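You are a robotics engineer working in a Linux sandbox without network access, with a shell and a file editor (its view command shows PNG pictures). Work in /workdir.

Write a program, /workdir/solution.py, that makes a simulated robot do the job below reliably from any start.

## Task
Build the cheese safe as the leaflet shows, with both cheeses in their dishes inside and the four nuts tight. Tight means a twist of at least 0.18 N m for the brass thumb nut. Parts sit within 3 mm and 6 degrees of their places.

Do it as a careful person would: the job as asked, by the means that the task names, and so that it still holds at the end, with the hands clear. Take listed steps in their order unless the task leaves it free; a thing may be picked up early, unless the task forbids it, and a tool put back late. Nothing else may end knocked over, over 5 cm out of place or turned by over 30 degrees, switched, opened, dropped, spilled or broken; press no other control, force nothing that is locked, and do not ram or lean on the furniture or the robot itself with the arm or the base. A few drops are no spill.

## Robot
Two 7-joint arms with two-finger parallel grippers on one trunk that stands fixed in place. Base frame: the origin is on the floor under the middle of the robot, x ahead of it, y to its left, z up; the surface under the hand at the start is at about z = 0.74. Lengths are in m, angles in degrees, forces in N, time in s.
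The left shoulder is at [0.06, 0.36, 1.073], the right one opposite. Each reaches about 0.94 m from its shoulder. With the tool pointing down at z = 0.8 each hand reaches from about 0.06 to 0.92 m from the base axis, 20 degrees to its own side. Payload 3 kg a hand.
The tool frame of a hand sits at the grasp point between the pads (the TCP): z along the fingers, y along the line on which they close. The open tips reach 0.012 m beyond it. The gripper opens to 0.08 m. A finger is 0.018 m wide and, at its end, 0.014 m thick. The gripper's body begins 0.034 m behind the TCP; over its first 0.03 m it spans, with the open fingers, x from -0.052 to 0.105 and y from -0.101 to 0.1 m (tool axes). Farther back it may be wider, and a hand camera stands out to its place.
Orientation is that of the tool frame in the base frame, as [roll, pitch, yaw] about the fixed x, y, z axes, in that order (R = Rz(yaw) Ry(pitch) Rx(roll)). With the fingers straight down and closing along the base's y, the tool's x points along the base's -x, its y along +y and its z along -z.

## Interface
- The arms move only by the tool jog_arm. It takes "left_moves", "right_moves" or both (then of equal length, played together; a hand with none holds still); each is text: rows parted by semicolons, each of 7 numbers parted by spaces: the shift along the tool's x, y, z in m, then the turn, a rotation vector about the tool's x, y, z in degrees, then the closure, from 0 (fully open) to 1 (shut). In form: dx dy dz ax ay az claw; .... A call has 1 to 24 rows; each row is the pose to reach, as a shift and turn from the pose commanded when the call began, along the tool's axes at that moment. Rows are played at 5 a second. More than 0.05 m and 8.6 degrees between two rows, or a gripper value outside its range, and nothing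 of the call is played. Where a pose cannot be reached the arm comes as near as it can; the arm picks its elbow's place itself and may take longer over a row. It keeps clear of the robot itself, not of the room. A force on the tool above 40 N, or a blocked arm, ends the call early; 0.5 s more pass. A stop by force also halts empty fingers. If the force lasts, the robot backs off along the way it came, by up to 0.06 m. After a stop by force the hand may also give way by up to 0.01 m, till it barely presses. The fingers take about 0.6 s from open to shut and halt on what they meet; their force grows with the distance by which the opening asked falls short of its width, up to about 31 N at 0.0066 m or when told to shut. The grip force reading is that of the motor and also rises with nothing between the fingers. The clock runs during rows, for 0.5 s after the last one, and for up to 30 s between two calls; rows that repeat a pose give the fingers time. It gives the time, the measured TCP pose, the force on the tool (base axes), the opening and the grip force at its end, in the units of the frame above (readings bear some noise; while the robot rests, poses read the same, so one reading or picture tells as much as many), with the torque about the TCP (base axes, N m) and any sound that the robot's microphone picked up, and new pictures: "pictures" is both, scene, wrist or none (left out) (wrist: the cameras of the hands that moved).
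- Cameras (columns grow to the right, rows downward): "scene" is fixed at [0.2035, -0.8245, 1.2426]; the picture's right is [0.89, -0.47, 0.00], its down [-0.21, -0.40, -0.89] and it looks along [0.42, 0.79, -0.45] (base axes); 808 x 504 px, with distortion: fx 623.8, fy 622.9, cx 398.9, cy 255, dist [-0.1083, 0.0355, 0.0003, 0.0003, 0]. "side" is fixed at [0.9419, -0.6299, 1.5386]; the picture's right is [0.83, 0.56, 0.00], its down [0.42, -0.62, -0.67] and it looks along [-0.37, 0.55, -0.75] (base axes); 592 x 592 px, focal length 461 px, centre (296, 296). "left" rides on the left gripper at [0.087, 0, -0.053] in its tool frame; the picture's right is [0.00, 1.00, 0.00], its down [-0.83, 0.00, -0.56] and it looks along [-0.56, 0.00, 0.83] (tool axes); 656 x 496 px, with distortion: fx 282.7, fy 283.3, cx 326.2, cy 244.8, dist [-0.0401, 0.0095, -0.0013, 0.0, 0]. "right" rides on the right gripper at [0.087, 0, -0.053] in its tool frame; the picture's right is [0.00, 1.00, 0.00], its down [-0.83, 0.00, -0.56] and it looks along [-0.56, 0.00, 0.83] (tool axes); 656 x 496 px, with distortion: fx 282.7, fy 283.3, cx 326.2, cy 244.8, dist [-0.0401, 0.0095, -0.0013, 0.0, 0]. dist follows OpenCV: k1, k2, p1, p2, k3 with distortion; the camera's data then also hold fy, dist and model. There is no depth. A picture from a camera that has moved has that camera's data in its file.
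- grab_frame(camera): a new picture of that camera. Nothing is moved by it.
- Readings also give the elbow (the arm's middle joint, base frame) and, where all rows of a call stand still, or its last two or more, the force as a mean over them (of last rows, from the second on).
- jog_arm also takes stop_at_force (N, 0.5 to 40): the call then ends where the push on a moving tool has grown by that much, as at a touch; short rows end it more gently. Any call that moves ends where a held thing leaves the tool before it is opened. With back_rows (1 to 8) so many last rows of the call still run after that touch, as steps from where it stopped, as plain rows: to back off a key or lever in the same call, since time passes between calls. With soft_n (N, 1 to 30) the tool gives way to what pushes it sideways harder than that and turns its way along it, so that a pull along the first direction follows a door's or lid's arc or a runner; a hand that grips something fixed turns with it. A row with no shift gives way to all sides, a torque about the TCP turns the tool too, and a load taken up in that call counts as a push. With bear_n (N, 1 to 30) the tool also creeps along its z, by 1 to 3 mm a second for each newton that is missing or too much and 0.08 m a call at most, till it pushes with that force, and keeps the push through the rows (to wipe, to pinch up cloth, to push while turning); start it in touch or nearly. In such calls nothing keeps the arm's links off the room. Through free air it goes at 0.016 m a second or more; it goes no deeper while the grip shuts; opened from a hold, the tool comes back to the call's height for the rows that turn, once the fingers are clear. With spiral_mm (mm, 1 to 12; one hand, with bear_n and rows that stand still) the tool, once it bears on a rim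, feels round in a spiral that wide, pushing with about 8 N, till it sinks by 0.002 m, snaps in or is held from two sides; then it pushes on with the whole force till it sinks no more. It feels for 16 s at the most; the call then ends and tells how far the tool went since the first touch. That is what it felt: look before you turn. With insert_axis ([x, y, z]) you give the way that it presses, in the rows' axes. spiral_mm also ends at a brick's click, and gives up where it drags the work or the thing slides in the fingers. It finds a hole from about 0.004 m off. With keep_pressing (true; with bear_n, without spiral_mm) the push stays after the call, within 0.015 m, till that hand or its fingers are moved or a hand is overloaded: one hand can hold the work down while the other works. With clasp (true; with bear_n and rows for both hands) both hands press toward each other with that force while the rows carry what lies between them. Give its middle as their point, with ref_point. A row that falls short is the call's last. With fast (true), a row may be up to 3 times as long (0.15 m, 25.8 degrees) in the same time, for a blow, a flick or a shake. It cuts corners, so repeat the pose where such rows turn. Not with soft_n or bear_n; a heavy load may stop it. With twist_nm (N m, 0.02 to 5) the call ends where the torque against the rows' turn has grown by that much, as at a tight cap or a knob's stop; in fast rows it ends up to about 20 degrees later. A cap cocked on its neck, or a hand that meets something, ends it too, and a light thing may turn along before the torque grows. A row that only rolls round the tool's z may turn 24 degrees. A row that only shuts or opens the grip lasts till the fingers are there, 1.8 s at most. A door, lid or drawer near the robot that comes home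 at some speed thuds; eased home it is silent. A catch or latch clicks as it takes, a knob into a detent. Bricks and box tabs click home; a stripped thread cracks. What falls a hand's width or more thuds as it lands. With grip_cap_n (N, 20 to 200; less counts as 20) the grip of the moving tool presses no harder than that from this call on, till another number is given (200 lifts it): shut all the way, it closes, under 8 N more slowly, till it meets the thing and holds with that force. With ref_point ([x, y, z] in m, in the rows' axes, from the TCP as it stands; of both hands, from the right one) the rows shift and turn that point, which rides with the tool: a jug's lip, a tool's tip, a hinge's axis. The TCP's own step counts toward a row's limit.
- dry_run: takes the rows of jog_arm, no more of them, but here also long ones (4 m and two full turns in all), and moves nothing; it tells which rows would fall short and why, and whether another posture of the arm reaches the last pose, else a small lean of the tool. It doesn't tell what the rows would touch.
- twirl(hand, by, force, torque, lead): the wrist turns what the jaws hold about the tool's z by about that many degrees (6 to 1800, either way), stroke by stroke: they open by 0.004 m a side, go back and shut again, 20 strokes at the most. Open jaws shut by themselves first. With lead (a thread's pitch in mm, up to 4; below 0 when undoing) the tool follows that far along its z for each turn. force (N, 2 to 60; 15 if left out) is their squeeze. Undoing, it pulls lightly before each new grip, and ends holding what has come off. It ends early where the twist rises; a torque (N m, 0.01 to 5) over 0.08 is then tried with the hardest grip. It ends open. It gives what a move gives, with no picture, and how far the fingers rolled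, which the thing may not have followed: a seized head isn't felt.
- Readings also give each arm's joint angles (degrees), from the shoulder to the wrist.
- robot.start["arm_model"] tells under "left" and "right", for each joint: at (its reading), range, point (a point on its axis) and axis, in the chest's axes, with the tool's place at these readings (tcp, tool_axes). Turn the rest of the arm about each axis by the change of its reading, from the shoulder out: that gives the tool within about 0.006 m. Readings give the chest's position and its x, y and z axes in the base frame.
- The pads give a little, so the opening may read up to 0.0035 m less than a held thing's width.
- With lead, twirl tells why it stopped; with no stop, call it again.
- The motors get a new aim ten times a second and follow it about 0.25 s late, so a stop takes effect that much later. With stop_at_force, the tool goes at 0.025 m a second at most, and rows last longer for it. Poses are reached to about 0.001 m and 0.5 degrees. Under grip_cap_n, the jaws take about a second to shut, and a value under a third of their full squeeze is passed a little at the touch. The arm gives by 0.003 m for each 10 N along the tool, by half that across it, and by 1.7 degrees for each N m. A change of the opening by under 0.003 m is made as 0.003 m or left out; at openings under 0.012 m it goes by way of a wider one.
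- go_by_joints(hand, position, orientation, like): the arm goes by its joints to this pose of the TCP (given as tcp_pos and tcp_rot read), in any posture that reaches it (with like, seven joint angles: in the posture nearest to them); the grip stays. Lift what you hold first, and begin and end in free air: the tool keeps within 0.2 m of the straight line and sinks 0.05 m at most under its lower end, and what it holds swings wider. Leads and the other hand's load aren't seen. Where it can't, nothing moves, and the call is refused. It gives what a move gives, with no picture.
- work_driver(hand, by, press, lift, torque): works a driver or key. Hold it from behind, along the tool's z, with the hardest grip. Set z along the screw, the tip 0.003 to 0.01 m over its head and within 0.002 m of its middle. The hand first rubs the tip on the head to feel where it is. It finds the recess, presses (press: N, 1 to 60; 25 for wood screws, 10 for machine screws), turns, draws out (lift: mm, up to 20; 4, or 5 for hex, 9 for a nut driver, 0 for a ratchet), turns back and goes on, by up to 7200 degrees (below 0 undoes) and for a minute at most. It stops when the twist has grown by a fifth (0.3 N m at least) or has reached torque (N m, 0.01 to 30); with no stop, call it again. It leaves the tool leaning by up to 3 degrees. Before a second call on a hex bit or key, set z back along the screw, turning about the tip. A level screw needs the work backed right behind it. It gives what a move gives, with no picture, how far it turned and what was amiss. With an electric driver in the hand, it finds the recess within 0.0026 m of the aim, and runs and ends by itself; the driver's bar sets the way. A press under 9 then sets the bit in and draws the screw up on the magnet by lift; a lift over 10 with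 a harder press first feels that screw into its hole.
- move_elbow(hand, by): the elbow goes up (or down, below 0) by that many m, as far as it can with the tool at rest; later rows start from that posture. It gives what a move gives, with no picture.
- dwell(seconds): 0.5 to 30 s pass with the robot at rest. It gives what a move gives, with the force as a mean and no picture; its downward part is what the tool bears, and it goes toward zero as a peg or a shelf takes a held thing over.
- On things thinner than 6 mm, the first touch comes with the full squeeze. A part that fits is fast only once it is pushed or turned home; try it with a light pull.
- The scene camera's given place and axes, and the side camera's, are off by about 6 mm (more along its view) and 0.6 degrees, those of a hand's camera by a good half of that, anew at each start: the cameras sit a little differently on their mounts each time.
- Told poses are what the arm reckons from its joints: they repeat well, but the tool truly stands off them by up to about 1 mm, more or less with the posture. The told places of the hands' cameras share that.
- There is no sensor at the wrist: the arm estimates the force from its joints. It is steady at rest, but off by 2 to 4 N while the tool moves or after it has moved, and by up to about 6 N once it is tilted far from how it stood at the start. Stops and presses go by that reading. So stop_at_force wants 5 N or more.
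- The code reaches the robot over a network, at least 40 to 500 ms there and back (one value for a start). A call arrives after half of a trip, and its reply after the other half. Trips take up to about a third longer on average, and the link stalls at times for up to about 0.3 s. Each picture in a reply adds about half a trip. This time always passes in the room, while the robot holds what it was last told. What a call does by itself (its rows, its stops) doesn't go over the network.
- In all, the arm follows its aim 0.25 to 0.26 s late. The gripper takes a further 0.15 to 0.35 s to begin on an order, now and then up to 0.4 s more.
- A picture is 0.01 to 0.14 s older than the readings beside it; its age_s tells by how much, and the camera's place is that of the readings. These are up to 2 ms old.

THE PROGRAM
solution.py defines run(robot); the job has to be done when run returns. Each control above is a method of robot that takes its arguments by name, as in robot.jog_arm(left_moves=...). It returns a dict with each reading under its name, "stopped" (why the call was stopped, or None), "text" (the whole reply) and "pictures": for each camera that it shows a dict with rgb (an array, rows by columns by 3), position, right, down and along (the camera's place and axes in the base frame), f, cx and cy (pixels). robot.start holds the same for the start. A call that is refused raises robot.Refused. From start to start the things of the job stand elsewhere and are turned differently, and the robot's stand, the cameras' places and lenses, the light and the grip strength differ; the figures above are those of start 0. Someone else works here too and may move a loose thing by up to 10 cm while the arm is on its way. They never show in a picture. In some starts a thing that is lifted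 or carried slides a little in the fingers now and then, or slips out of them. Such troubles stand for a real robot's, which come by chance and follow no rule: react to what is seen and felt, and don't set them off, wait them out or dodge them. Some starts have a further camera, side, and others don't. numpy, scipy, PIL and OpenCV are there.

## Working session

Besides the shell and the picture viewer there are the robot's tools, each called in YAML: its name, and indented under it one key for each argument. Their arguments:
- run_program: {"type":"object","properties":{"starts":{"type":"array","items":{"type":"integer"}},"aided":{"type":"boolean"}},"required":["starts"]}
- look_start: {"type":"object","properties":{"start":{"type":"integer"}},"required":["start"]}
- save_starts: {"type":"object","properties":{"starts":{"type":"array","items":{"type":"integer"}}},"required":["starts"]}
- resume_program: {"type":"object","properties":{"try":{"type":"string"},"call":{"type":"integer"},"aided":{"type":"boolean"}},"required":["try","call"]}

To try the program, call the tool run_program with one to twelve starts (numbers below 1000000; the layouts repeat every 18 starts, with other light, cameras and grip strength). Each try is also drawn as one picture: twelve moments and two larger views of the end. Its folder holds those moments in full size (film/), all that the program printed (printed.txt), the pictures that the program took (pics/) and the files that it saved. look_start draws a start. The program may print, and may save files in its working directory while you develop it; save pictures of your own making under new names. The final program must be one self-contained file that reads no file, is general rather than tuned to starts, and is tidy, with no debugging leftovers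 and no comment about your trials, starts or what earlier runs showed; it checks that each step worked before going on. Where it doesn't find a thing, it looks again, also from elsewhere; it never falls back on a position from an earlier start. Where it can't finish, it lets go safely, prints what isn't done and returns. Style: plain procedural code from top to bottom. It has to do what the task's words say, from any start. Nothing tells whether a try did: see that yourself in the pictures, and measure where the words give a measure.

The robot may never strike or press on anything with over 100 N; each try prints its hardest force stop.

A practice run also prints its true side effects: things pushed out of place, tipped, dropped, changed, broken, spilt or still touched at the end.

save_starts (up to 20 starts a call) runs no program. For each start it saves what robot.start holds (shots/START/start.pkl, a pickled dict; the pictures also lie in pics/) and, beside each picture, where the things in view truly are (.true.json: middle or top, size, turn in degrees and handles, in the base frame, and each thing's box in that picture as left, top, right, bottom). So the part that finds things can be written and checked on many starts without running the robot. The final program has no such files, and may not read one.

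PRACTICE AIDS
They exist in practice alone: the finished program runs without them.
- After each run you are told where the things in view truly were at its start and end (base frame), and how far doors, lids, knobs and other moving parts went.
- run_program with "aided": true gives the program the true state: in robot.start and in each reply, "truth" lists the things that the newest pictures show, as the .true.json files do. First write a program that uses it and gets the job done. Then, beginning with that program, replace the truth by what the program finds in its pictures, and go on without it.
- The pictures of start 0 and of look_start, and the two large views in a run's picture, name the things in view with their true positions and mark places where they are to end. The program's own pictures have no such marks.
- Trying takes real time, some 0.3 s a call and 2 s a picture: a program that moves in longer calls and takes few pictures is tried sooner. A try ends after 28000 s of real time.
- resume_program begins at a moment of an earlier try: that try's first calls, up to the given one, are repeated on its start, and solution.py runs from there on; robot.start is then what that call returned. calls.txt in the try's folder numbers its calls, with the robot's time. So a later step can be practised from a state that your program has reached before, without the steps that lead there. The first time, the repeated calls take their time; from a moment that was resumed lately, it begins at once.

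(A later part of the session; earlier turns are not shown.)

```bash
cd /workdir && wc -l src/*.py && cat src/a_head.py src/b_motion.py
```

```text
  174 src/a_head.py
  195 src/b_motion.py
  216 src/c_vision.py
  123 src/d_shapes.py
  205 src/e_search.py
  122 src/f_survey.py
  221 src/g_plan.py
  377 src/h_handle.py
  118 src/i_lost.py
   37 src/z_run.py
 1788 total
"""Builds the cheese safe: cheeses, corner posts, back board, gauze panels, roof and thumb nuts."""
import functools
import itertools

import cv2
import numpy as np
from scipy import ndimage
from scipy.spatial.transform import Rotation

HANDS = ("left", "right")
SIDE = {"left": 1, "right": -1}
OTHER = {"left": "right", "right": "left"}
UP = np.array([0.0, 0.0, 1.0])

# Sizes of the kit (m). Heights of the safe count from the table.
TABLE, NEAREST_END = 0.74, 0.47
PLATE_HALF, PLATE_EDGE, PLATE_TOP, SILL_TOP = 0.1, 0.0203, 0.022, 0.028
DISH_RADIUS, DISH_FLOOR, DISH_RIM = 0.033, 0.024, 0.03
ROD_OFFSET, ROD_RADIUS, ROD_TOP = 0.082, 0.003, 0.147
CORNERS = ROD_OFFSET * np.array([(1, 1, 0), (-1, 1, 0), (-1, -1, 0), (1, -1, 0)])
POST_HALF, POST_LENGTH, POST_PITCH = 0.012, 0.1, 0.058
PANEL_HALF, PANEL_THICK, PANEL_HEIGHT, PANEL_PITCH = 0.074, 0.006, 0.093, 0.048
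HOLDER_FLOOR = 0.012
ROOF_HALF, ROOF_THICK, ROOF_HOLE, ROOF_TOP = 0.103, 0.01, 0.0043, 0.132
HANDLE_HALF, HANDLE_THICK, HANDLE_HEIGHT = 0.035, 0.016, 0.026
CHEESE_RADIUS, CHEESE_HEIGHT = 0.0272, 0.038
CHEESE_PROFILE = np.array([(0, 0), (0.0238, -0.0002), (0.0271, -0.005), (0.0271, -0.0338), (0.0246, -0.0378), (0, -0.038)])
LEAFLET_HALF, LEAFLET_HEIGHT, LEAFLET_LEAN = 0.21, 0.3, 30
NUT_RADIUS, NUT_HOLE, NUT_HEIGHT, NUT_KNURL = 0.0132, 0.0033, 0.016, 0.011
NUT_THREAD, NUT_PITCH = 0.007, 0.001

# The arm.
UPPER_ARM, FOREARM, FOREARM_SKEW, WRIST_OFFSET, WRIST_TO_TCP = 0.3266, 0.3928, 0.2116, 0.088, 0.207
OPEN = 0.08
TRAVEL_HEIGHT = TABLE + 0.28

# How the colour changes from outside an outline to inside it (red, green, blue).
GREEN = (-0.7, 0.7, 0.0)
NOT_GREEN = (0.7, -0.7, 0.0)
WHITE = (0.0, 0.0, 1.0)
GREY = (-0.7, 0.0, 0.7)
LIGHT = (0.58, 0.58, 0.58)
DARK = (-0.58, -0.58, -0.58)
ANY = (0.0, 0.0, 0.0)
# Pictures are balanced so that the table top has this colour.
WOOD = np.array([1.0, 0.74, 0.46])

# What the program knows: the robot, its last reply, the hands' state and the things found.
now = {}


# ---------------------------------------------------------------- poses (4 x 4 matrices) and boxes

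def pose_of(position, yaw=0.0):
    pose = np.eye(4)
    pose[:3, :3] = Rotation.from_euler("z", yaw, degrees=True).as_matrix()
    pose[:3, 3] = position
    return pose


def nudge(step):
    """The pose made of a shift (m) and a rotation vector (radians)."""
    pose = np.eye(4)
    pose[:3, :3] = Rotation.from_rotvec(step[3:]).as_matrix()
    pose[:3, 3] = step[:3]
    return pose


def turned(x=0.0, y=0.0, z=0.0):
    """The pose made of a rotation vector in degrees."""
    return nudge(np.radians([0, 0, 0, x, y, z]))


def inverse(pose):
    return np.linalg.inv(pose)


def apply(pose, points):
    return np.asarray(points, float) @ pose[:3, :3].T + pose[:3, 3]


def apply_each(poses, points):
    return points @ poses[:, :3, :3].transpose(0, 2, 1) + poses[:, None, :3, 3]


def shifted(pose, shift):
    return pose_of(shift) @ pose


def yaw_of(pose):
    return np.degrees(np.arctan2(pose[1, 0], pose[0, 0]))


def heading(pose):
    """The yaw of the tool, as tool_pose counts it."""
    return np.degrees(np.arctan2(-pose[..., 0, 1], pose[..., 1, 1]))


def lean_of(pose):
    """The angle between the pose's z and straight up."""
    return np.degrees(np.arccos(np.clip(pose[..., 2, 2], -1, 1)))


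def tilt_of(pose):
    """The angle between the tool's fingers and straight down."""
    return 180 - lean_of(pose)


def distance(a, b):
    return np.linalg.norm(a[:3, 3] - b[:3, 3])


def gap(a, b):
    """The level distance between two poses."""
    return np.linalg.norm(a[:2, 3] - b[:2, 3])


def wrap(angle, period=360.0):
    return (angle + period / 2) % period - period / 2


def unit(vectors):
    return vectors / np.maximum(np.linalg.norm(vectors, axis=-1, keepdims=True), 1e-12)


def dot(a, b):
    return (a * b).sum(-1, keepdims=True)


def tool_pose(position, yaw, tilt=0.0, lean=0.0):
    """Fingers down. At yaw 0 the camera is on the robot's side and a tilt points the fingers ahead."""
    turn = Rotation.from_euler("ZYX", [yaw, -tilt, lean], degrees=True).as_matrix()
    pose = pose_of(position)
    pose[:3, :3] = turn @ np.diag([-1.0, 1.0, -1.0])
    return pose


def box(pose, low, high):
    low, high = np.array(low, float), np.array(high, float)
    return pose @ pose_of((low + high) / 2), (high - low) / 2


def box_distance(solid, points):
    outside = np.abs(apply(inverse(solid[0]), points)) - solid[1]
    return np.linalg.norm(np.maximum(outside, 0), axis=-1) + np.minimum(outside.max(axis=-1), 0)


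def floor_distance(solids, points):
    """The level distance from points to the nearest of some boxes. Those that lean count with all of their shadow."""
    least = np.full(points.shape[:-1], 9.0)
    for frame, half in solids:
        level = pose_of(frame[:3, 3], yaw_of(frame)) if abs(frame[2, 0]) < 0.7 else pose_of(frame[:3, 3], heading(frame))
        least = np.minimum(least, box_distance((level, np.abs(level[:3, :3].T @ frame[:3, :3]) @ half + UP), points))
    return least


def first_hit(eye, points, solids, margin):
    """At what share of the way to each point a ray from the eye meets one of the boxes, these grown by the margin."""
    nearest = np.full(points.shape[:-1], 9.0)
    for frame, half in solids:
        back = inverse(frame)
        start = apply(back, eye)
        rays = apply(back, points) - start
        rays[np.abs(rays) < 1e-9] = 1e-9
        first, second = (-half - margin - start) / rays, (half + margin - start) / rays
        enter, leave = np.minimum(first, second).max(axis=-1), np.maximum(first, second).min(axis=-1)
        nearest = np.where((enter < leave) & (leave > 0), np.minimum(nearest, enter), nearest)
    return nearest


def hidden(eye, points, solids, margin):
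    return first_hit(eye, points, solids, margin) < 1


# ---------------------------------------------------------------- moving the arms

def tool(hand):
    pose = pose_of(now["reply"][hand + "_tcp_pos"])
    pose[:3, :3] = Rotation.from_euler("xyz", now["reply"][hand + "_tcp_rot"], degrees=True).as_matrix()
    return pose


def width(hand):
    return now["reply"][hand + "_gripper_width"]


def force(hand):
    return np.array(now["reply"][hand + "_ft_force"])


def bearing(hand, position):
    """The direction in which a point lies from the shoulder."""
    way = position - now["shoulder"][hand]
    return np.degrees(np.arctan2(way[..., 1], way[..., 0]))


def wrist_turn(hand, pose):
    """How far the last joint is from the middle of its range at this pose."""
    return wrap(heading(pose) - bearing(hand, pose[..., :3, 3]) + 45 * SIDE[hand])


def line_to(hand, start, goal, stride, turn):
    """Poses along a straight line. The wrist turns the way that its range allows."""
    swing = (wrist_turn(hand, goal) - wrist_turn(hand, start)
             + wrap(bearing(hand, goal[:3, 3]) - bearing(hand, start[:3, 3])))
    rest = Rotation.from_matrix(start[:3, :3].T @ turned(z=-swing)[:3, :3] @ goal[:3, :3]).as_rotvec()
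    shift = goal[:3, 3] - start[:3, 3]
    count = int(np.ceil(max(np.linalg.norm(shift) / stride, np.hypot(swing, np.degrees(np.linalg.norm(rest))) / turn,
                            1e-6)))
    poses = []
    for share in np.arange(1, count + 1) / count:
        pose = pose_of(start[:3, 3] + share * shift, share * swing)
        pose[:3, :3] = pose[:3, :3] @ start[:3, :3] @ Rotation.from_rotvec(share * rest).as_matrix()
        poses.append(pose)
    return poses


def rows_text(hand, start, poses):
    rows = []
    for pose in poses:
        step = inverse(start) @ pose
        turn = Rotation.from_matrix(step[:3, :3]).as_rotvec(degrees=True)
        rows.append(" ".join("%.5f" % value for value in (*step[:3, 3], *turn, 1 - now["opening"][hand] / OPEN)))
    return ";".join(rows)


def play(paths, **options):
    """Plays a list of poses for each hand given. Returns False if the robot stopped early or fell short."""
    count = max(len(path) for path in paths.values())
    paths = {hand: path + path[-1:] * (count - len(path)) for hand, path in paths.items()}
    starts = {hand: tool(hand) for hand in paths}
    for first in range(0, count, 20):
        rows = {hand + "_moves": rows_text(hand, starts[hand], path[first:first + 20]) for hand, path in paths.items()}
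        now["reply"] = now["robot"].jog_arm(**rows, **options)
        starts = {hand: path[min(first + 20, count) - 1] for hand, path in paths.items()}
        stopped = now["reply"]["stopped"] or ""
        short = not stopped and any(distance(tool(hand), pose) > 0.015 for hand, pose in starts.items())
        if short or "blocked" in stopped:
            now["hindered"].update(paths)
        if short or stopped:
            return False
    return True


def move(hand, *goals, stride=0.045, settle=0, **options):
    """Goes through the goals in straight lines."""
    path = [tool(hand)]
    for goal in goals:
        path += line_to(hand, path[-1], goal, stride, 8.0)
    return play({hand: path[1:] + path[-1:] * settle}, **options)


def move_both(goals, settle=0):
    paths = {hand: line_to(hand, tool(hand), goal, 0.045, 8.0) for hand, goal in goals.items()}
    return play({hand: path + path[-1:] * settle for hand, path in paths.items()})


def set_fingers(hand, opening, **options):
    now["opening"][hand] = opening
    return play({hand: [tool(hand)] * 3}, **options)


def raised(pose, height):
    return shifted(pose, (0, 0, max(0.0, height - pose[2, 3])))


def off_the_walls(pose):
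    """The pose, drawn in from the table's ends, where a wall may stand."""
    y = pose[1, 3]
    return shifted(pose, (0, np.clip(y, 0.15 - now["ends"]["right"], now["ends"]["left"] - 0.15) - y, 0))


def rest_pose(hand):
    return off_the_walls(tool_pose((0.42, 0.44 * SIDE[hand], TABLE + 0.37), 0))


def forearm_at(hand, pose):
    """The wrist and the forearm's direction with the elbow up, and by how much the arm could stretch further."""
    shoulder, axis = now["shoulder"][hand], pose[..., :3, 2]
    flange = pose[..., :3, 3] - WRIST_TO_TCP * axis
    forearm = flange - shoulder
    for _ in range(2):
        wrist = flange - WRIST_OFFSET * unit(forearm - dot(forearm, axis) * axis)
        span = np.linalg.norm(wrist - shoulder, axis=-1, keepdims=True)
        along = (wrist - shoulder) / span
        bend = FOREARM_SKEW + np.arccos(np.minimum(1, (span ** 2 + FOREARM ** 2 - UPPER_ARM ** 2) / (2 * span * FOREARM)))
        forearm = np.cos(bend) * along - np.sin(bend) * unit(UP - along[..., 2:] * along)
    return wrist, forearm, UPPER_ARM + FOREARM - span[..., 0]


def spare_reach(hand, pose):
    return forearm_at(hand, pose)[2]


def within_reach(hand, pose, spare=0.01):
    """The pose, drawn toward the shoulder if need be."""
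    for _ in range(4):
        lack = max(0.0, spare - spare_reach(hand, pose))
        pose = shifted(pose, lack * unit((now["shoulder"][hand] - pose[:3, 3]) * (1, 1, 0)))
    return pose


def hand_balls(opening):
    """Fingers, hand and camera as balls in the tool's frame, the six of the fingers first: x, y, z and radius."""
    balls = [(0, sign * (opening / 2 + out), z, radius) for sign in (1, -1)
             for out, z, radius in ((0.007, 0.002, 0.009), (0.011, -0.012, 0.011), (0.015, -0.026, 0.013))]
    balls += [(0, y, z, 0.024) for y in np.linspace(-0.08, 0.08, 9) for z in (-0.058, -0.09)]
    balls += [(-0.034, 0, -0.056, 0.022), (0.091, 0, -0.067, 0.024), (0.055, 0, -0.09, 0.02), (0, 0, -0.135, 0.05),
              (0, 0, -0.185, 0.07), (0, 0, -0.24, 0.065)]
    return np.array(balls)


def arm_balls(hand, poses, openings):
    """The middles of the balls of hand, wrist and forearm at each pose, and their radii."""
    shut = hand_balls(0.0)
    balls = shut + np.reshape(openings, (-1, 1, 1)) * (hand_balls(1.0) - shut)
    wrist, forearm, _ = forearm_at(hand, poses)
    axes = np.stack([forearm, unit(np.cross(forearm, poses[:, :3, 2]))], 1)
    arm = np.array([(0, 0, 0.06), (0, 0.078, 0.064), (-0.075, 0.08, 0.05), (-0.14, 0.06, 0.055), (-0.21, 0.02, 0.065),
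                    (-0.29, 0, 0.065)])
    middles = np.hstack([apply_each(poses, balls[..., :3]), wrist[:, None] + arm[:, :2] @ axes])
    return middles, np.r_[shut[:, 3], arm[:, 2]]


def clearances(hand, poses, openings, solids):
    """How far each of the arm's balls is from the table and the boxes, at each pose."""
    middles, radii = arm_balls(hand, np.array(poses), openings)
    return np.min([middles[..., 2] - TABLE] + [box_distance(solid, middles) for solid in solids], 0) - radii


def straighten(hand):
    """Brings an elbow that has wandered aside back up, with the hand high over the table."""
    if abs(now["reply"][hand + "_joint angles"][2]) < 40:
        return
    move(hand, within_reach(hand, raised(tool(hand), TRAVEL_HEIGHT + 0.05)))
    position, side = tool(hand)[:3, 3], SIDE[hand]
    posture = [-side * bearing(hand, position), 0, 0, 120, 0, 55, side * wrist_turn(hand, tool(hand)) - 45]
    try:
        now["reply"] = now["robot"].go_by_joints(hand=hand, position=position.tolist(), like=np.array(posture).tolist(),
                                                 orientation=now["reply"][hand + "_tcp_rot"])
    except now["robot"].Refused:
        now["reply"] = now["robot"].move_elbow(hand=hand, by=0.2)


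def go_over(hand, goal, load=None):
    """Goes to the goal over everything on the table. The load is points, in the tool's frame, of what it carries."""
    if load is None:
        straighten(hand)
    for height in TRAVEL_HEIGHT + 0.03 * np.arange(5):
        ends = [within_reach(hand, raised(pose, height)) for pose in (tool(hand), goal)]
        path = line_to(hand, *ends, 0.03, 8.0)
        carried = apply_each(np.array(path), np.zeros((1, 3)) if load is None else load)
        if (clearances(hand, path, OPEN, now["fixtures"]).min() > 0.02
                and all(box_distance(solid, carried).min() > 0.03 for solid in now["fixtures"])):
            break
    return move(hand, *ends, goal, settle=1)


def rest(hand):
    if gap(tool(hand), rest_pose(hand)) > 0.02:
        go_over(hand, rest_pose(hand))


def travel(hand, goal, load=None):
    """Sends the other arm to its resting place, then goes to the goal."""
    rest(OTHER[hand])
    return go_over(hand, goal, load)
```

```bash
cd /workdir && cat src/c_vision.py src/d_shapes.py
```

```text
# ---------------------------------------------------------------- pictures

def camera_pose(picture):
    pose = pose_of(picture["position"])
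    pose[:3, :3] = Rotation.from_matrix(np.stack([picture[axis] for axis in ("right", "down", "along")], 1)).as_matrix()
    return pose


def view_of(name, picture):
    view = {"name": name, "rgb": cv2.GaussianBlur(picture["rgb"].astype(np.float32), (0, 0), 0.7) * now["balance"][name],
            "focal": np.array([picture["f"], picture.get("fy", picture["f"])]),
            "centre": np.array([picture["cx"], picture["cy"]]), "dist": picture.get("dist", np.zeros(5)),
            "told": camera_pose(picture), "solids": []}
    if name in HANDS:
        frame, half = tool(name), width(name) / 2
        view["tool"] = frame
        view["solids"] = [box(frame, (-0.022, -0.105, -0.11), (0.022, 0.105, -0.033))]
        for flip in (frame, frame @ turned(z=180)):
            view["solids"] += [box(flip, (-0.009, half, -0.01), (0.009, half + 0.016, 0.012)),
                               box(flip, (-0.01, half + 0.004, -0.018), (0.01, half + 0.021, -0.004)),
                               box(flip, (-0.011, half + 0.004, -0.036), (0.011, half + 0.028, -0.016))]
    return view


def look(name):
    return view_of(name, now["robot"].grab_frame(camera=name)["pictures"][name])


def eye_of(view):
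    return view["tool"] @ now["mount"][view["name"]] if "tool" in view else view["told"]


def project(view, eye, points):
    """Pixels of the points, and whether they lie in the picture."""
    local = apply(inverse(eye), points)
    flat = local[..., :2] / np.maximum(local[..., 2:], 1e-3)
    x, y = flat[..., 0], flat[..., 1]
    k1, k2, p1, p2, _ = view["dist"]
    r2 = x * x + y * y
    radial = 1 + k1 * r2 + k2 * r2 * r2
    bent = np.stack([x * radial + 2 * p1 * x * y + p2 * (r2 + 2 * x * x),
                     y * radial + p1 * (r2 + 2 * y * y) + 2 * p2 * x * y], -1)
    pixels = np.clip(bent * view["focal"] + view["centre"], -5000, 5000)
    inside = (pixels > 3).all(-1) & (pixels < np.array(view["rgb"].shape[1::-1]) - 4).all(-1)
    return pixels, inside & (local[..., 2] > 0.02) & (r2 < 3)


def sample(view, pixels, method=cv2.INTER_LINEAR):
    """Colours at a two-dimensional array of pixels."""
    return cv2.remap(view["rgb"], pixels.astype(np.float32), None, method, borderMode=cv2.BORDER_REPLICATE)


def colours_at(view, points):
    """Colours at a two-dimensional array of points, and which of these points lie in the picture."""
    pixels, inside = project(view, eye_of(view), points)
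    return sample(view, pixels), inside


def greenness(colours):
    """1 on the kit's green paint, 0 on wood, brass and white."""
    red, green = colours[..., 0], colours[..., 1]
    return np.clip((green - red) / (green + red + 10) / 0.08, 0, 1)


def paleness(colours):
    """1 on white, grey and green, 0 on wood, brass and cheese."""
    return np.clip((colours[..., 2] / (colours[..., 0] + 3) - 0.56) / 0.14, 0, 1)


def woodness(colours):
    return (np.abs(colours / (colours[..., :1] + 1) - WOOD)[..., 1:] < (0.08, 0.11)).all(-1)


# ---------------------------------------------------------------- fitting outlines to pictures
# An outline is an array with a row for each point: place, direction along it, direction out of it, colour change.

def edge(start, end, out, change, count):
    start, end = np.array(start, float), np.array(end, float)
    points = start + (np.arange(count)[:, None] + 0.5) / count * (end - start)
    return np.hstack([points, np.tile(np.r_[unit(end - start), out, change], (count, 1))])


def ring(centre, radius, change, count):
    angles = np.arange(count) * 2 * np.pi / count
    out = np.stack([np.cos(angles), np.sin(angles), 0 * angles], 1)
    return np.hstack([centre + radius * out, np.cross(UP, out), out, np.tile(change, (count, 1))])


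def facing(outline, eye):
    return ((eye - outline[:, :3]) * outline[:, 6:9]).sum(1) > 0


def flanks(eye, centre, radius, low, high, change, count):
    """The two sides of an upright cylinder as the eye sees them."""
    toward = (eye - (*centre, 0)) * (1, 1, 0)
    away = np.linalg.norm(toward)
    if away < 1.5 * radius + 0.2 * abs(eye[2] - high):
        return np.zeros((0, 12))
    toward, cosine = toward / away, radius / away
    outs = [cosine * toward + sign * np.sqrt(1 - cosine ** 2) * np.cross(UP, toward) for sign in (1, -1)]
    return np.vstack([edge((*centre, low) + radius * out, (*centre, high) + radius * out, out, change, count)
                      for out in outs])


def block(eye, low, high, change, spacing, inner=ANY):
    """The edges of a box that the eye sees: its contour with the given change, the others with the inner one."""
    corners, parts = np.array([low, high], float), []
    for axis, ends in itertools.product(range(3), itertools.product((0, 1), repeat=2)):
        across = [(axis + 1) % 3, (axis + 2) % 3]
        start, end, out = corners[0].copy(), corners[1].copy(), np.zeros(3)
        start[across] = end[across] = corners[ends, across]
        out[across] = np.array(ends) * 2 - 1
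        seen = ((eye - start) * out)[across] > 0
        if seen.any():
            count = max(3, int((end[axis] - start[axis]) / spacing))
            trim = 0.001 * np.eye(3)[axis]
            parts.append(edge(start + trim, end - trim, out, inner if seen.all() else change, count))
    return np.vstack(parts)


def placed(pose, outline):
    turn = pose[:3, :3].T
    return np.hstack([apply(pose, outline[:, :3]), outline[:, 3:6] @ turn, outline[:, 6:9] @ turn, outline[:, 9:]])


def seen_outline(view, eye, shape, pose, solids):
    """The points of the outline that the view shows, their pixels and their outward normals there."""
    outline = shape(apply(inverse(pose), eye[:3, 3]))
    world = placed(pose, outline)
    pixels, inside = project(view, eye, world[:, :3])
    inside &= ~hidden(eye[:3, 3], world[:, :3], view["solids"] + list(solids), 0.001)
    outline, world, pixels = outline[inside], world[inside], pixels[inside]
    normals = unit(project(view, eye, world[:, :3] + 1e-4 * world[:, 3:6])[0] - pixels)[:, ::-1] * (1, -1)
    outward = ((project(view, eye, world[:, :3] + 1e-4 * world[:, 6:9])[0] - pixels) * normals).sum(1)
    return outline, pixels, normals * np.where(outward < 0, -1, 1)[:, None]


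def edge_strength(steps, changes):
    return np.where(changes.any(-1), (steps * changes).sum(-1), np.linalg.norm(steps, axis=-1))


def scan(views, shape, poses, shifts, solids=(), spread=1.3):
    """Of all the poses with all the shifts, the one at which most of the outline lies near edges (spread: pixels)."""
    scores = np.zeros((len(poses), len(shifts)))
    for view, (index, pose) in itertools.product(views, enumerate(poses)):
        eye = eye_of(view)
        outline, _, normals = seen_outline(view, eye, shape, pose, solids)
        if len(outline):
            pixels = project(view, eye, apply(pose, outline[:, :3]) + shifts[:, None])[0]
            inner, outer = (sample(view, pixels + out * normals) for out in (-spread, spread))
            strength = edge_strength(inner - outer, outline[:, 9:]) / (3 + 0.06 * outer.mean(-1))
            scores[index] += np.tanh(np.maximum(strength, 0) ** 2).sum(1) / np.sqrt(len(outline))
    index, shift = np.unravel_index(np.argmax(scores), scores.shape)
    return shifted(poses[index], shifts[shift])


def match_edges(view, eye, shape, pose, reach, solids):
    """Looks across each point of the outline for its edge. Returns points, pixels found, normals and found flags."""
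    outline, pixels, normals = seen_outline(view, eye, shape, pose, solids)
    if not len(outline):
        return outline[:, :3], pixels, normals, np.zeros(0, bool)
    offsets = np.arange(-reach - 1, reach + 1.01, 0.5)
    spots = pixels[:, None] + offsets[None, :, None] * normals[:, None]
    sideways = normals[:, None, ::-1] * (1, -1)
    profiles = sum(sample(view, spots + step * sideways, cv2.INTER_CUBIC) for step in (-1, 0, 1)) / 3
    strength = edge_strength(profiles[:, :-2] - profiles[:, 2:], outline[:, None, 9:])
    before, middle, after = strength[:, :-2], strength[:, 1:-1], strength[:, 2:]
    offsets = offsets[2:-2]
    peaks = (middle >= before) & (middle >= after) & (middle > 1.0 + 0.015 * profiles[:, 2:-2].mean(2))
    best = np.argmax(peaks * np.sqrt(np.abs(middle)) * np.exp(-0.5 * (offsets / reach) ** 2), 1)
    before, middle, after, found = (values[np.arange(len(best)), best] for values in (before, middle, after, peaks))
    offset = offsets[best] + found * 0.25 * (before - after) / np.minimum(before - 2 * middle + after, -1e-6)
    return outline[:, :3], pixels + offset[:, None] * normals, normals, found


def fit(views, shape, pose, doubt, reaches=(8, 4, 2, 1.5), solids=(), calibrate=False):
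    """Moves the pose till the shape's outline lies on the edges in the views.

    doubt tells how far the pose may be off: x, y, z in m, then roll, pitch, yaw in degrees. With calibrate, the
    camera's place on its hand is corrected as well, by the shape and by the fingers. Returns the pose and the share of
    the outline that was found.
    """
    doubt = np.r_[doubt[:3], np.radians(doubt[3:]), np.array([0.005] * 3 + [0.01] * 3) * calibrate]
    free = np.flatnonzero(doubt)
    state = np.zeros(12)

    def sights(guess):
        """For each outline in each view: the view, the camera's pose, the shape and the shape's pose."""
        eyes = [eye_of(view) @ nudge(guess[6:]) for view in views]
        return ([(view, eye, shape, pose @ nudge(guess[:6])) for view, eye in zip(views, eyes)]
                + [(dict(view, solids=[]), eye, fingers_outline, view["tool"])
                   for view, eye in zip(views, eyes) if calibrate and reach < 6])

    def misses(guess):
        return np.concatenate([((project(view, eye, apply(place, points))[0] - pixels) * normals).sum(1)
                               for (view, eye, _, place), (points, pixels, normals, _) in zip(sights(guess), matches)])

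    for reach in reaches:
        matches = [match_edges(*sight, reach, solids) for sight in sights(state)]
        found = np.concatenate([match[3] for match in matches])
        if found.sum() < 8:
            return pose, 0.0
        errors = misses(state)
        slopes = np.stack([(misses(state + 1e-5 * np.eye(12)[index]) - errors) / 1e-5 for index in free], 1)
        step = np.zeros(len(free))
        for scale in np.geomspace(reach, max(0.35, reach / 6), 8):
            weights = found / (1 + ((errors + slopes @ step) / scale) ** 2) ** 2
            step = -np.linalg.solve(slopes.T @ (slopes * weights[:, None]) + np.diag(doubt[free] ** -2.0),
                                    slopes.T @ (weights * errors) + state[free] / doubt[free] ** 2)
        state[free] += step
    share = float(np.mean(found & (np.abs(misses(state)) < 0.8)))
    if calibrate:
        now["mount"][views[0]["name"]] = now["mount"][views[0]["name"]] @ nudge(state[6:])
    return pose @ nudge(state[:6]), share


# ---------------------------------------------------------------- the parts' outlines and bodies
# The base counts from the middle of its underside, with x along the dishes. Every other part counts from the middle
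# of its top (the roof from that of its plate, with x along the handle). A post's grooves face its x and y.

def fingers_outline(eye):
    """The dark ends of the open fingers, in the tool's frame."""
    parts = []
    for sign in (1, -1):
        inner, outer = sign * (OPEN / 2 + 0.003), sign * (OPEN / 2 + 0.009)
        parts += [edge((0.009, inner, 0.0096), (0.009, outer, 0.0096), UP, DARK, 12),
                  edge((0.009, outer, 0.008), (0.009, outer, -0.005), (0, sign, 0), DARK, 12)]
    return np.vstack(parts)


def base_outline(eye):
    parts = []
    for sign in (1, -1):
        rim = ring((sign * DISH_RADIUS, 0, DISH_RIM), DISH_RADIUS, WHITE, 48)
        parts.append(rim[np.abs(rim[:, 0]) > 0.004])
    for quarter in range(4):
        turn = turned(z=90 * quarter)
        local = apply(inverse(turn), eye)
        side = [edge((PLATE_HALF, -0.097, PLATE_EDGE), (PLATE_HALF, 0.097, PLATE_EDGE), (1, 0, 0),
                     DARK if local[0] < PLATE_HALF else LIGHT, 24),
                flanks(local, (ROD_OFFSET, ROD_OFFSET), ROD_RADIUS, ROD_TOP - 0.014, ROD_TOP - 0.002, GREY, 6)]
        parts.append(placed(turn, np.vstack(side)))
    return np.vstack(parts)


def tips_outline(eye):
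    """The rods' ends over the roof."""
    parts = []
    for corner in CORNERS:
        top = ring(corner + ROD_TOP * UP, ROD_RADIUS - 0.0007, NOT_GREEN, 10)
        parts += [top[~facing(top, eye)],
                  flanks(eye, corner[:2], ROD_RADIUS, ROD_TOP - 0.009, ROD_TOP - 0.001, NOT_GREEN, 8)]
    return np.vstack(parts)


def post_outline(eye):
    outline = block(eye, (-POST_HALF, -POST_HALF, -POST_LENGTH), (POST_HALF, POST_HALF, 0), GREEN, 0.0015)
    upright = np.abs(outline[:, 5]) > 0.5
    beside_groove = np.abs(outline[:, :2]).min(1) > 0.0055
    return outline[np.where(upright, np.arange(len(outline)) % 4 == 0, beside_groove)]


def panel_outline(eye, change=GREEN):
    low, high = (-PANEL_HALF, -PANEL_THICK / 2, 0.0005 - PANEL_HEIGHT), (PANEL_HALF, PANEL_THICK / 2, -0.0005)
    outline = block(eye, low, high, change, 0.004)
    return np.vstack([outline] + [outline[np.abs(outline[:, 4]) > 0.5]] * 2)


def board_outline(eye):
    return panel_outline(eye, ANY)


def roof_outline(eye):
    parts = [block(eye, (-ROOF_HALF, -ROOF_HALF, -ROOF_THICK), (ROOF_HALF, ROOF_HALF, 0), GREEN, 0.006, LIGHT)]
    outline = np.vstack(parts + [ring(corner, ROOF_HOLE, DARK, 10) for corner in CORNERS])
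    half = np.array([HANDLE_HALF - 0.0015, HANDLE_THICK / 2 - 0.0003, 0])
    handle = block(eye, -half, half + (HANDLE_HEIGHT - 0.0013) * UP, NOT_GREEN, 0.003)
    return np.vstack([outline[~hidden(eye, outline[:, :3], body("roof", np.eye(4))[1:], 0.001)],
                      handle[handle[:, 9:].any(1)]])


def cheese_outline(eye):
    """The edge of the top, and the contour of the rest."""
    parts = [flanks(eye, (0, 0), CHEESE_RADIUS, CHEESE_PROFILE[3, 1], CHEESE_PROFILE[2, 1], ANY, 6)]
    for index, (radius, height) in enumerate(CHEESE_PROFILE[1:-1]):
        circle = ring((0, 0, height), radius, ANY, 60)
        above, below = (((eye - circle[:, :3]) * (run * UP - rise * circle[:, 6:9])).sum(1) > 0
                        for run, rise in np.diff(CHEESE_PROFILE[index:index + 3], axis=0))
        parts.append(circle[(above != below) | (above & (index == 0))])
    return np.vstack(parts)


def nut_outline(eye):
    foot = ring((0, 0, -NUT_KNURL), NUT_RADIUS, ANY, 32)
    return np.vstack([ring((0, 0, 0), NUT_RADIUS, ANY, 40), ring((0, 0, -0.0007), NUT_HOLE, DARK, 16),
                      foot[facing(foot, eye)], flanks(eye, (0, 0), NUT_RADIUS, -NUT_KNURL, 0, ANY, 6)])


OUTLINES = {"base": base_outline, "post": post_outline, "panel": panel_outline, "board": board_outline,
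            "roof": roof_outline, "cheese": cheese_outline, "nut": nut_outline}
HEIGHTS = {"post": POST_LENGTH, "panel": PANEL_HEIGHT, "board": PANEL_HEIGHT, "roof": ROOF_THICK,
           "cheese": CHEESE_HEIGHT, "nut": NUT_HEIGHT}
HALVES = {"post": (POST_HALF, POST_HALF), "panel": (PANEL_HALF, PANEL_THICK / 2), "board": (PANEL_HALF, PANEL_THICK / 2),
          "roof": (ROOF_HALF, ROOF_HALF), "cheese": (CHEESE_RADIUS, CHEESE_RADIUS), "nut": (NUT_RADIUS, NUT_RADIUS)}


def middle_of(kind):
    return pose_of((0, 0, -HEIGHTS[kind] / 2))


def size_of(kind):
    """How far a part reaches from its middle."""
    return np.linalg.norm((*HALVES[kind], HEIGHTS[kind] / 2))


def body(kind, pose):
    """The boxes that a part fills."""
    if kind == "base":
        rods = [box(pose @ pose_of(corner), (-ROD_RADIUS, -ROD_RADIUS, 0), (ROD_RADIUS, ROD_RADIUS, ROD_TOP))
                for corner in CORNERS]
        return [box(pose, (-PLATE_HALF, -PLATE_HALF, 0), (PLATE_HALF, PLATE_HALF, PLATE_TOP))] + rods
    if kind == "safe":
        return [box(pose, (-ROOF_HALF, -ROOF_HALF, 0), (ROOF_HALF, ROOF_HALF, ROD_TOP + 0.004))]
    if kind == "leaflet":
        sheet = pose @ turned(x=-LEAFLET_LEAN)
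        return [box(sheet, (-LEAFLET_HALF, 0, 0), (LEAFLET_HALF, 0.02, LEAFLET_HEIGHT)),
                box(pose, (-LEAFLET_HALF, 0, 0), (LEAFLET_HALF, 0.21, 0.005)),
                box(pose, (-LEAFLET_HALF, 0.1, 0), (LEAFLET_HALF, 0.21, 0.15))]
    if kind == "stand":
        return [box(pose, (-0.117, -0.027, -HOLDER_FLOOR - POST_LENGTH), (0.117, 0.027, -POST_LENGTH))]
    if kind == "rack":
        return [box(pose, (-0.092, -0.097, -HOLDER_FLOOR - PANEL_HEIGHT), (0.092, 0.097, 0.025 - PANEL_HEIGHT))]
    x, y = HALVES[kind]
    boxes = [box(pose, (-x, -y, -HEIGHTS[kind]), (x, y, 0))]
    if kind == "roof":
        boxes.append(box(pose, (-HANDLE_HALF, -HANDLE_THICK / 2, 0), (HANDLE_HALF, HANDLE_THICK / 2, HANDLE_HEIGHT)))
    return boxes
```

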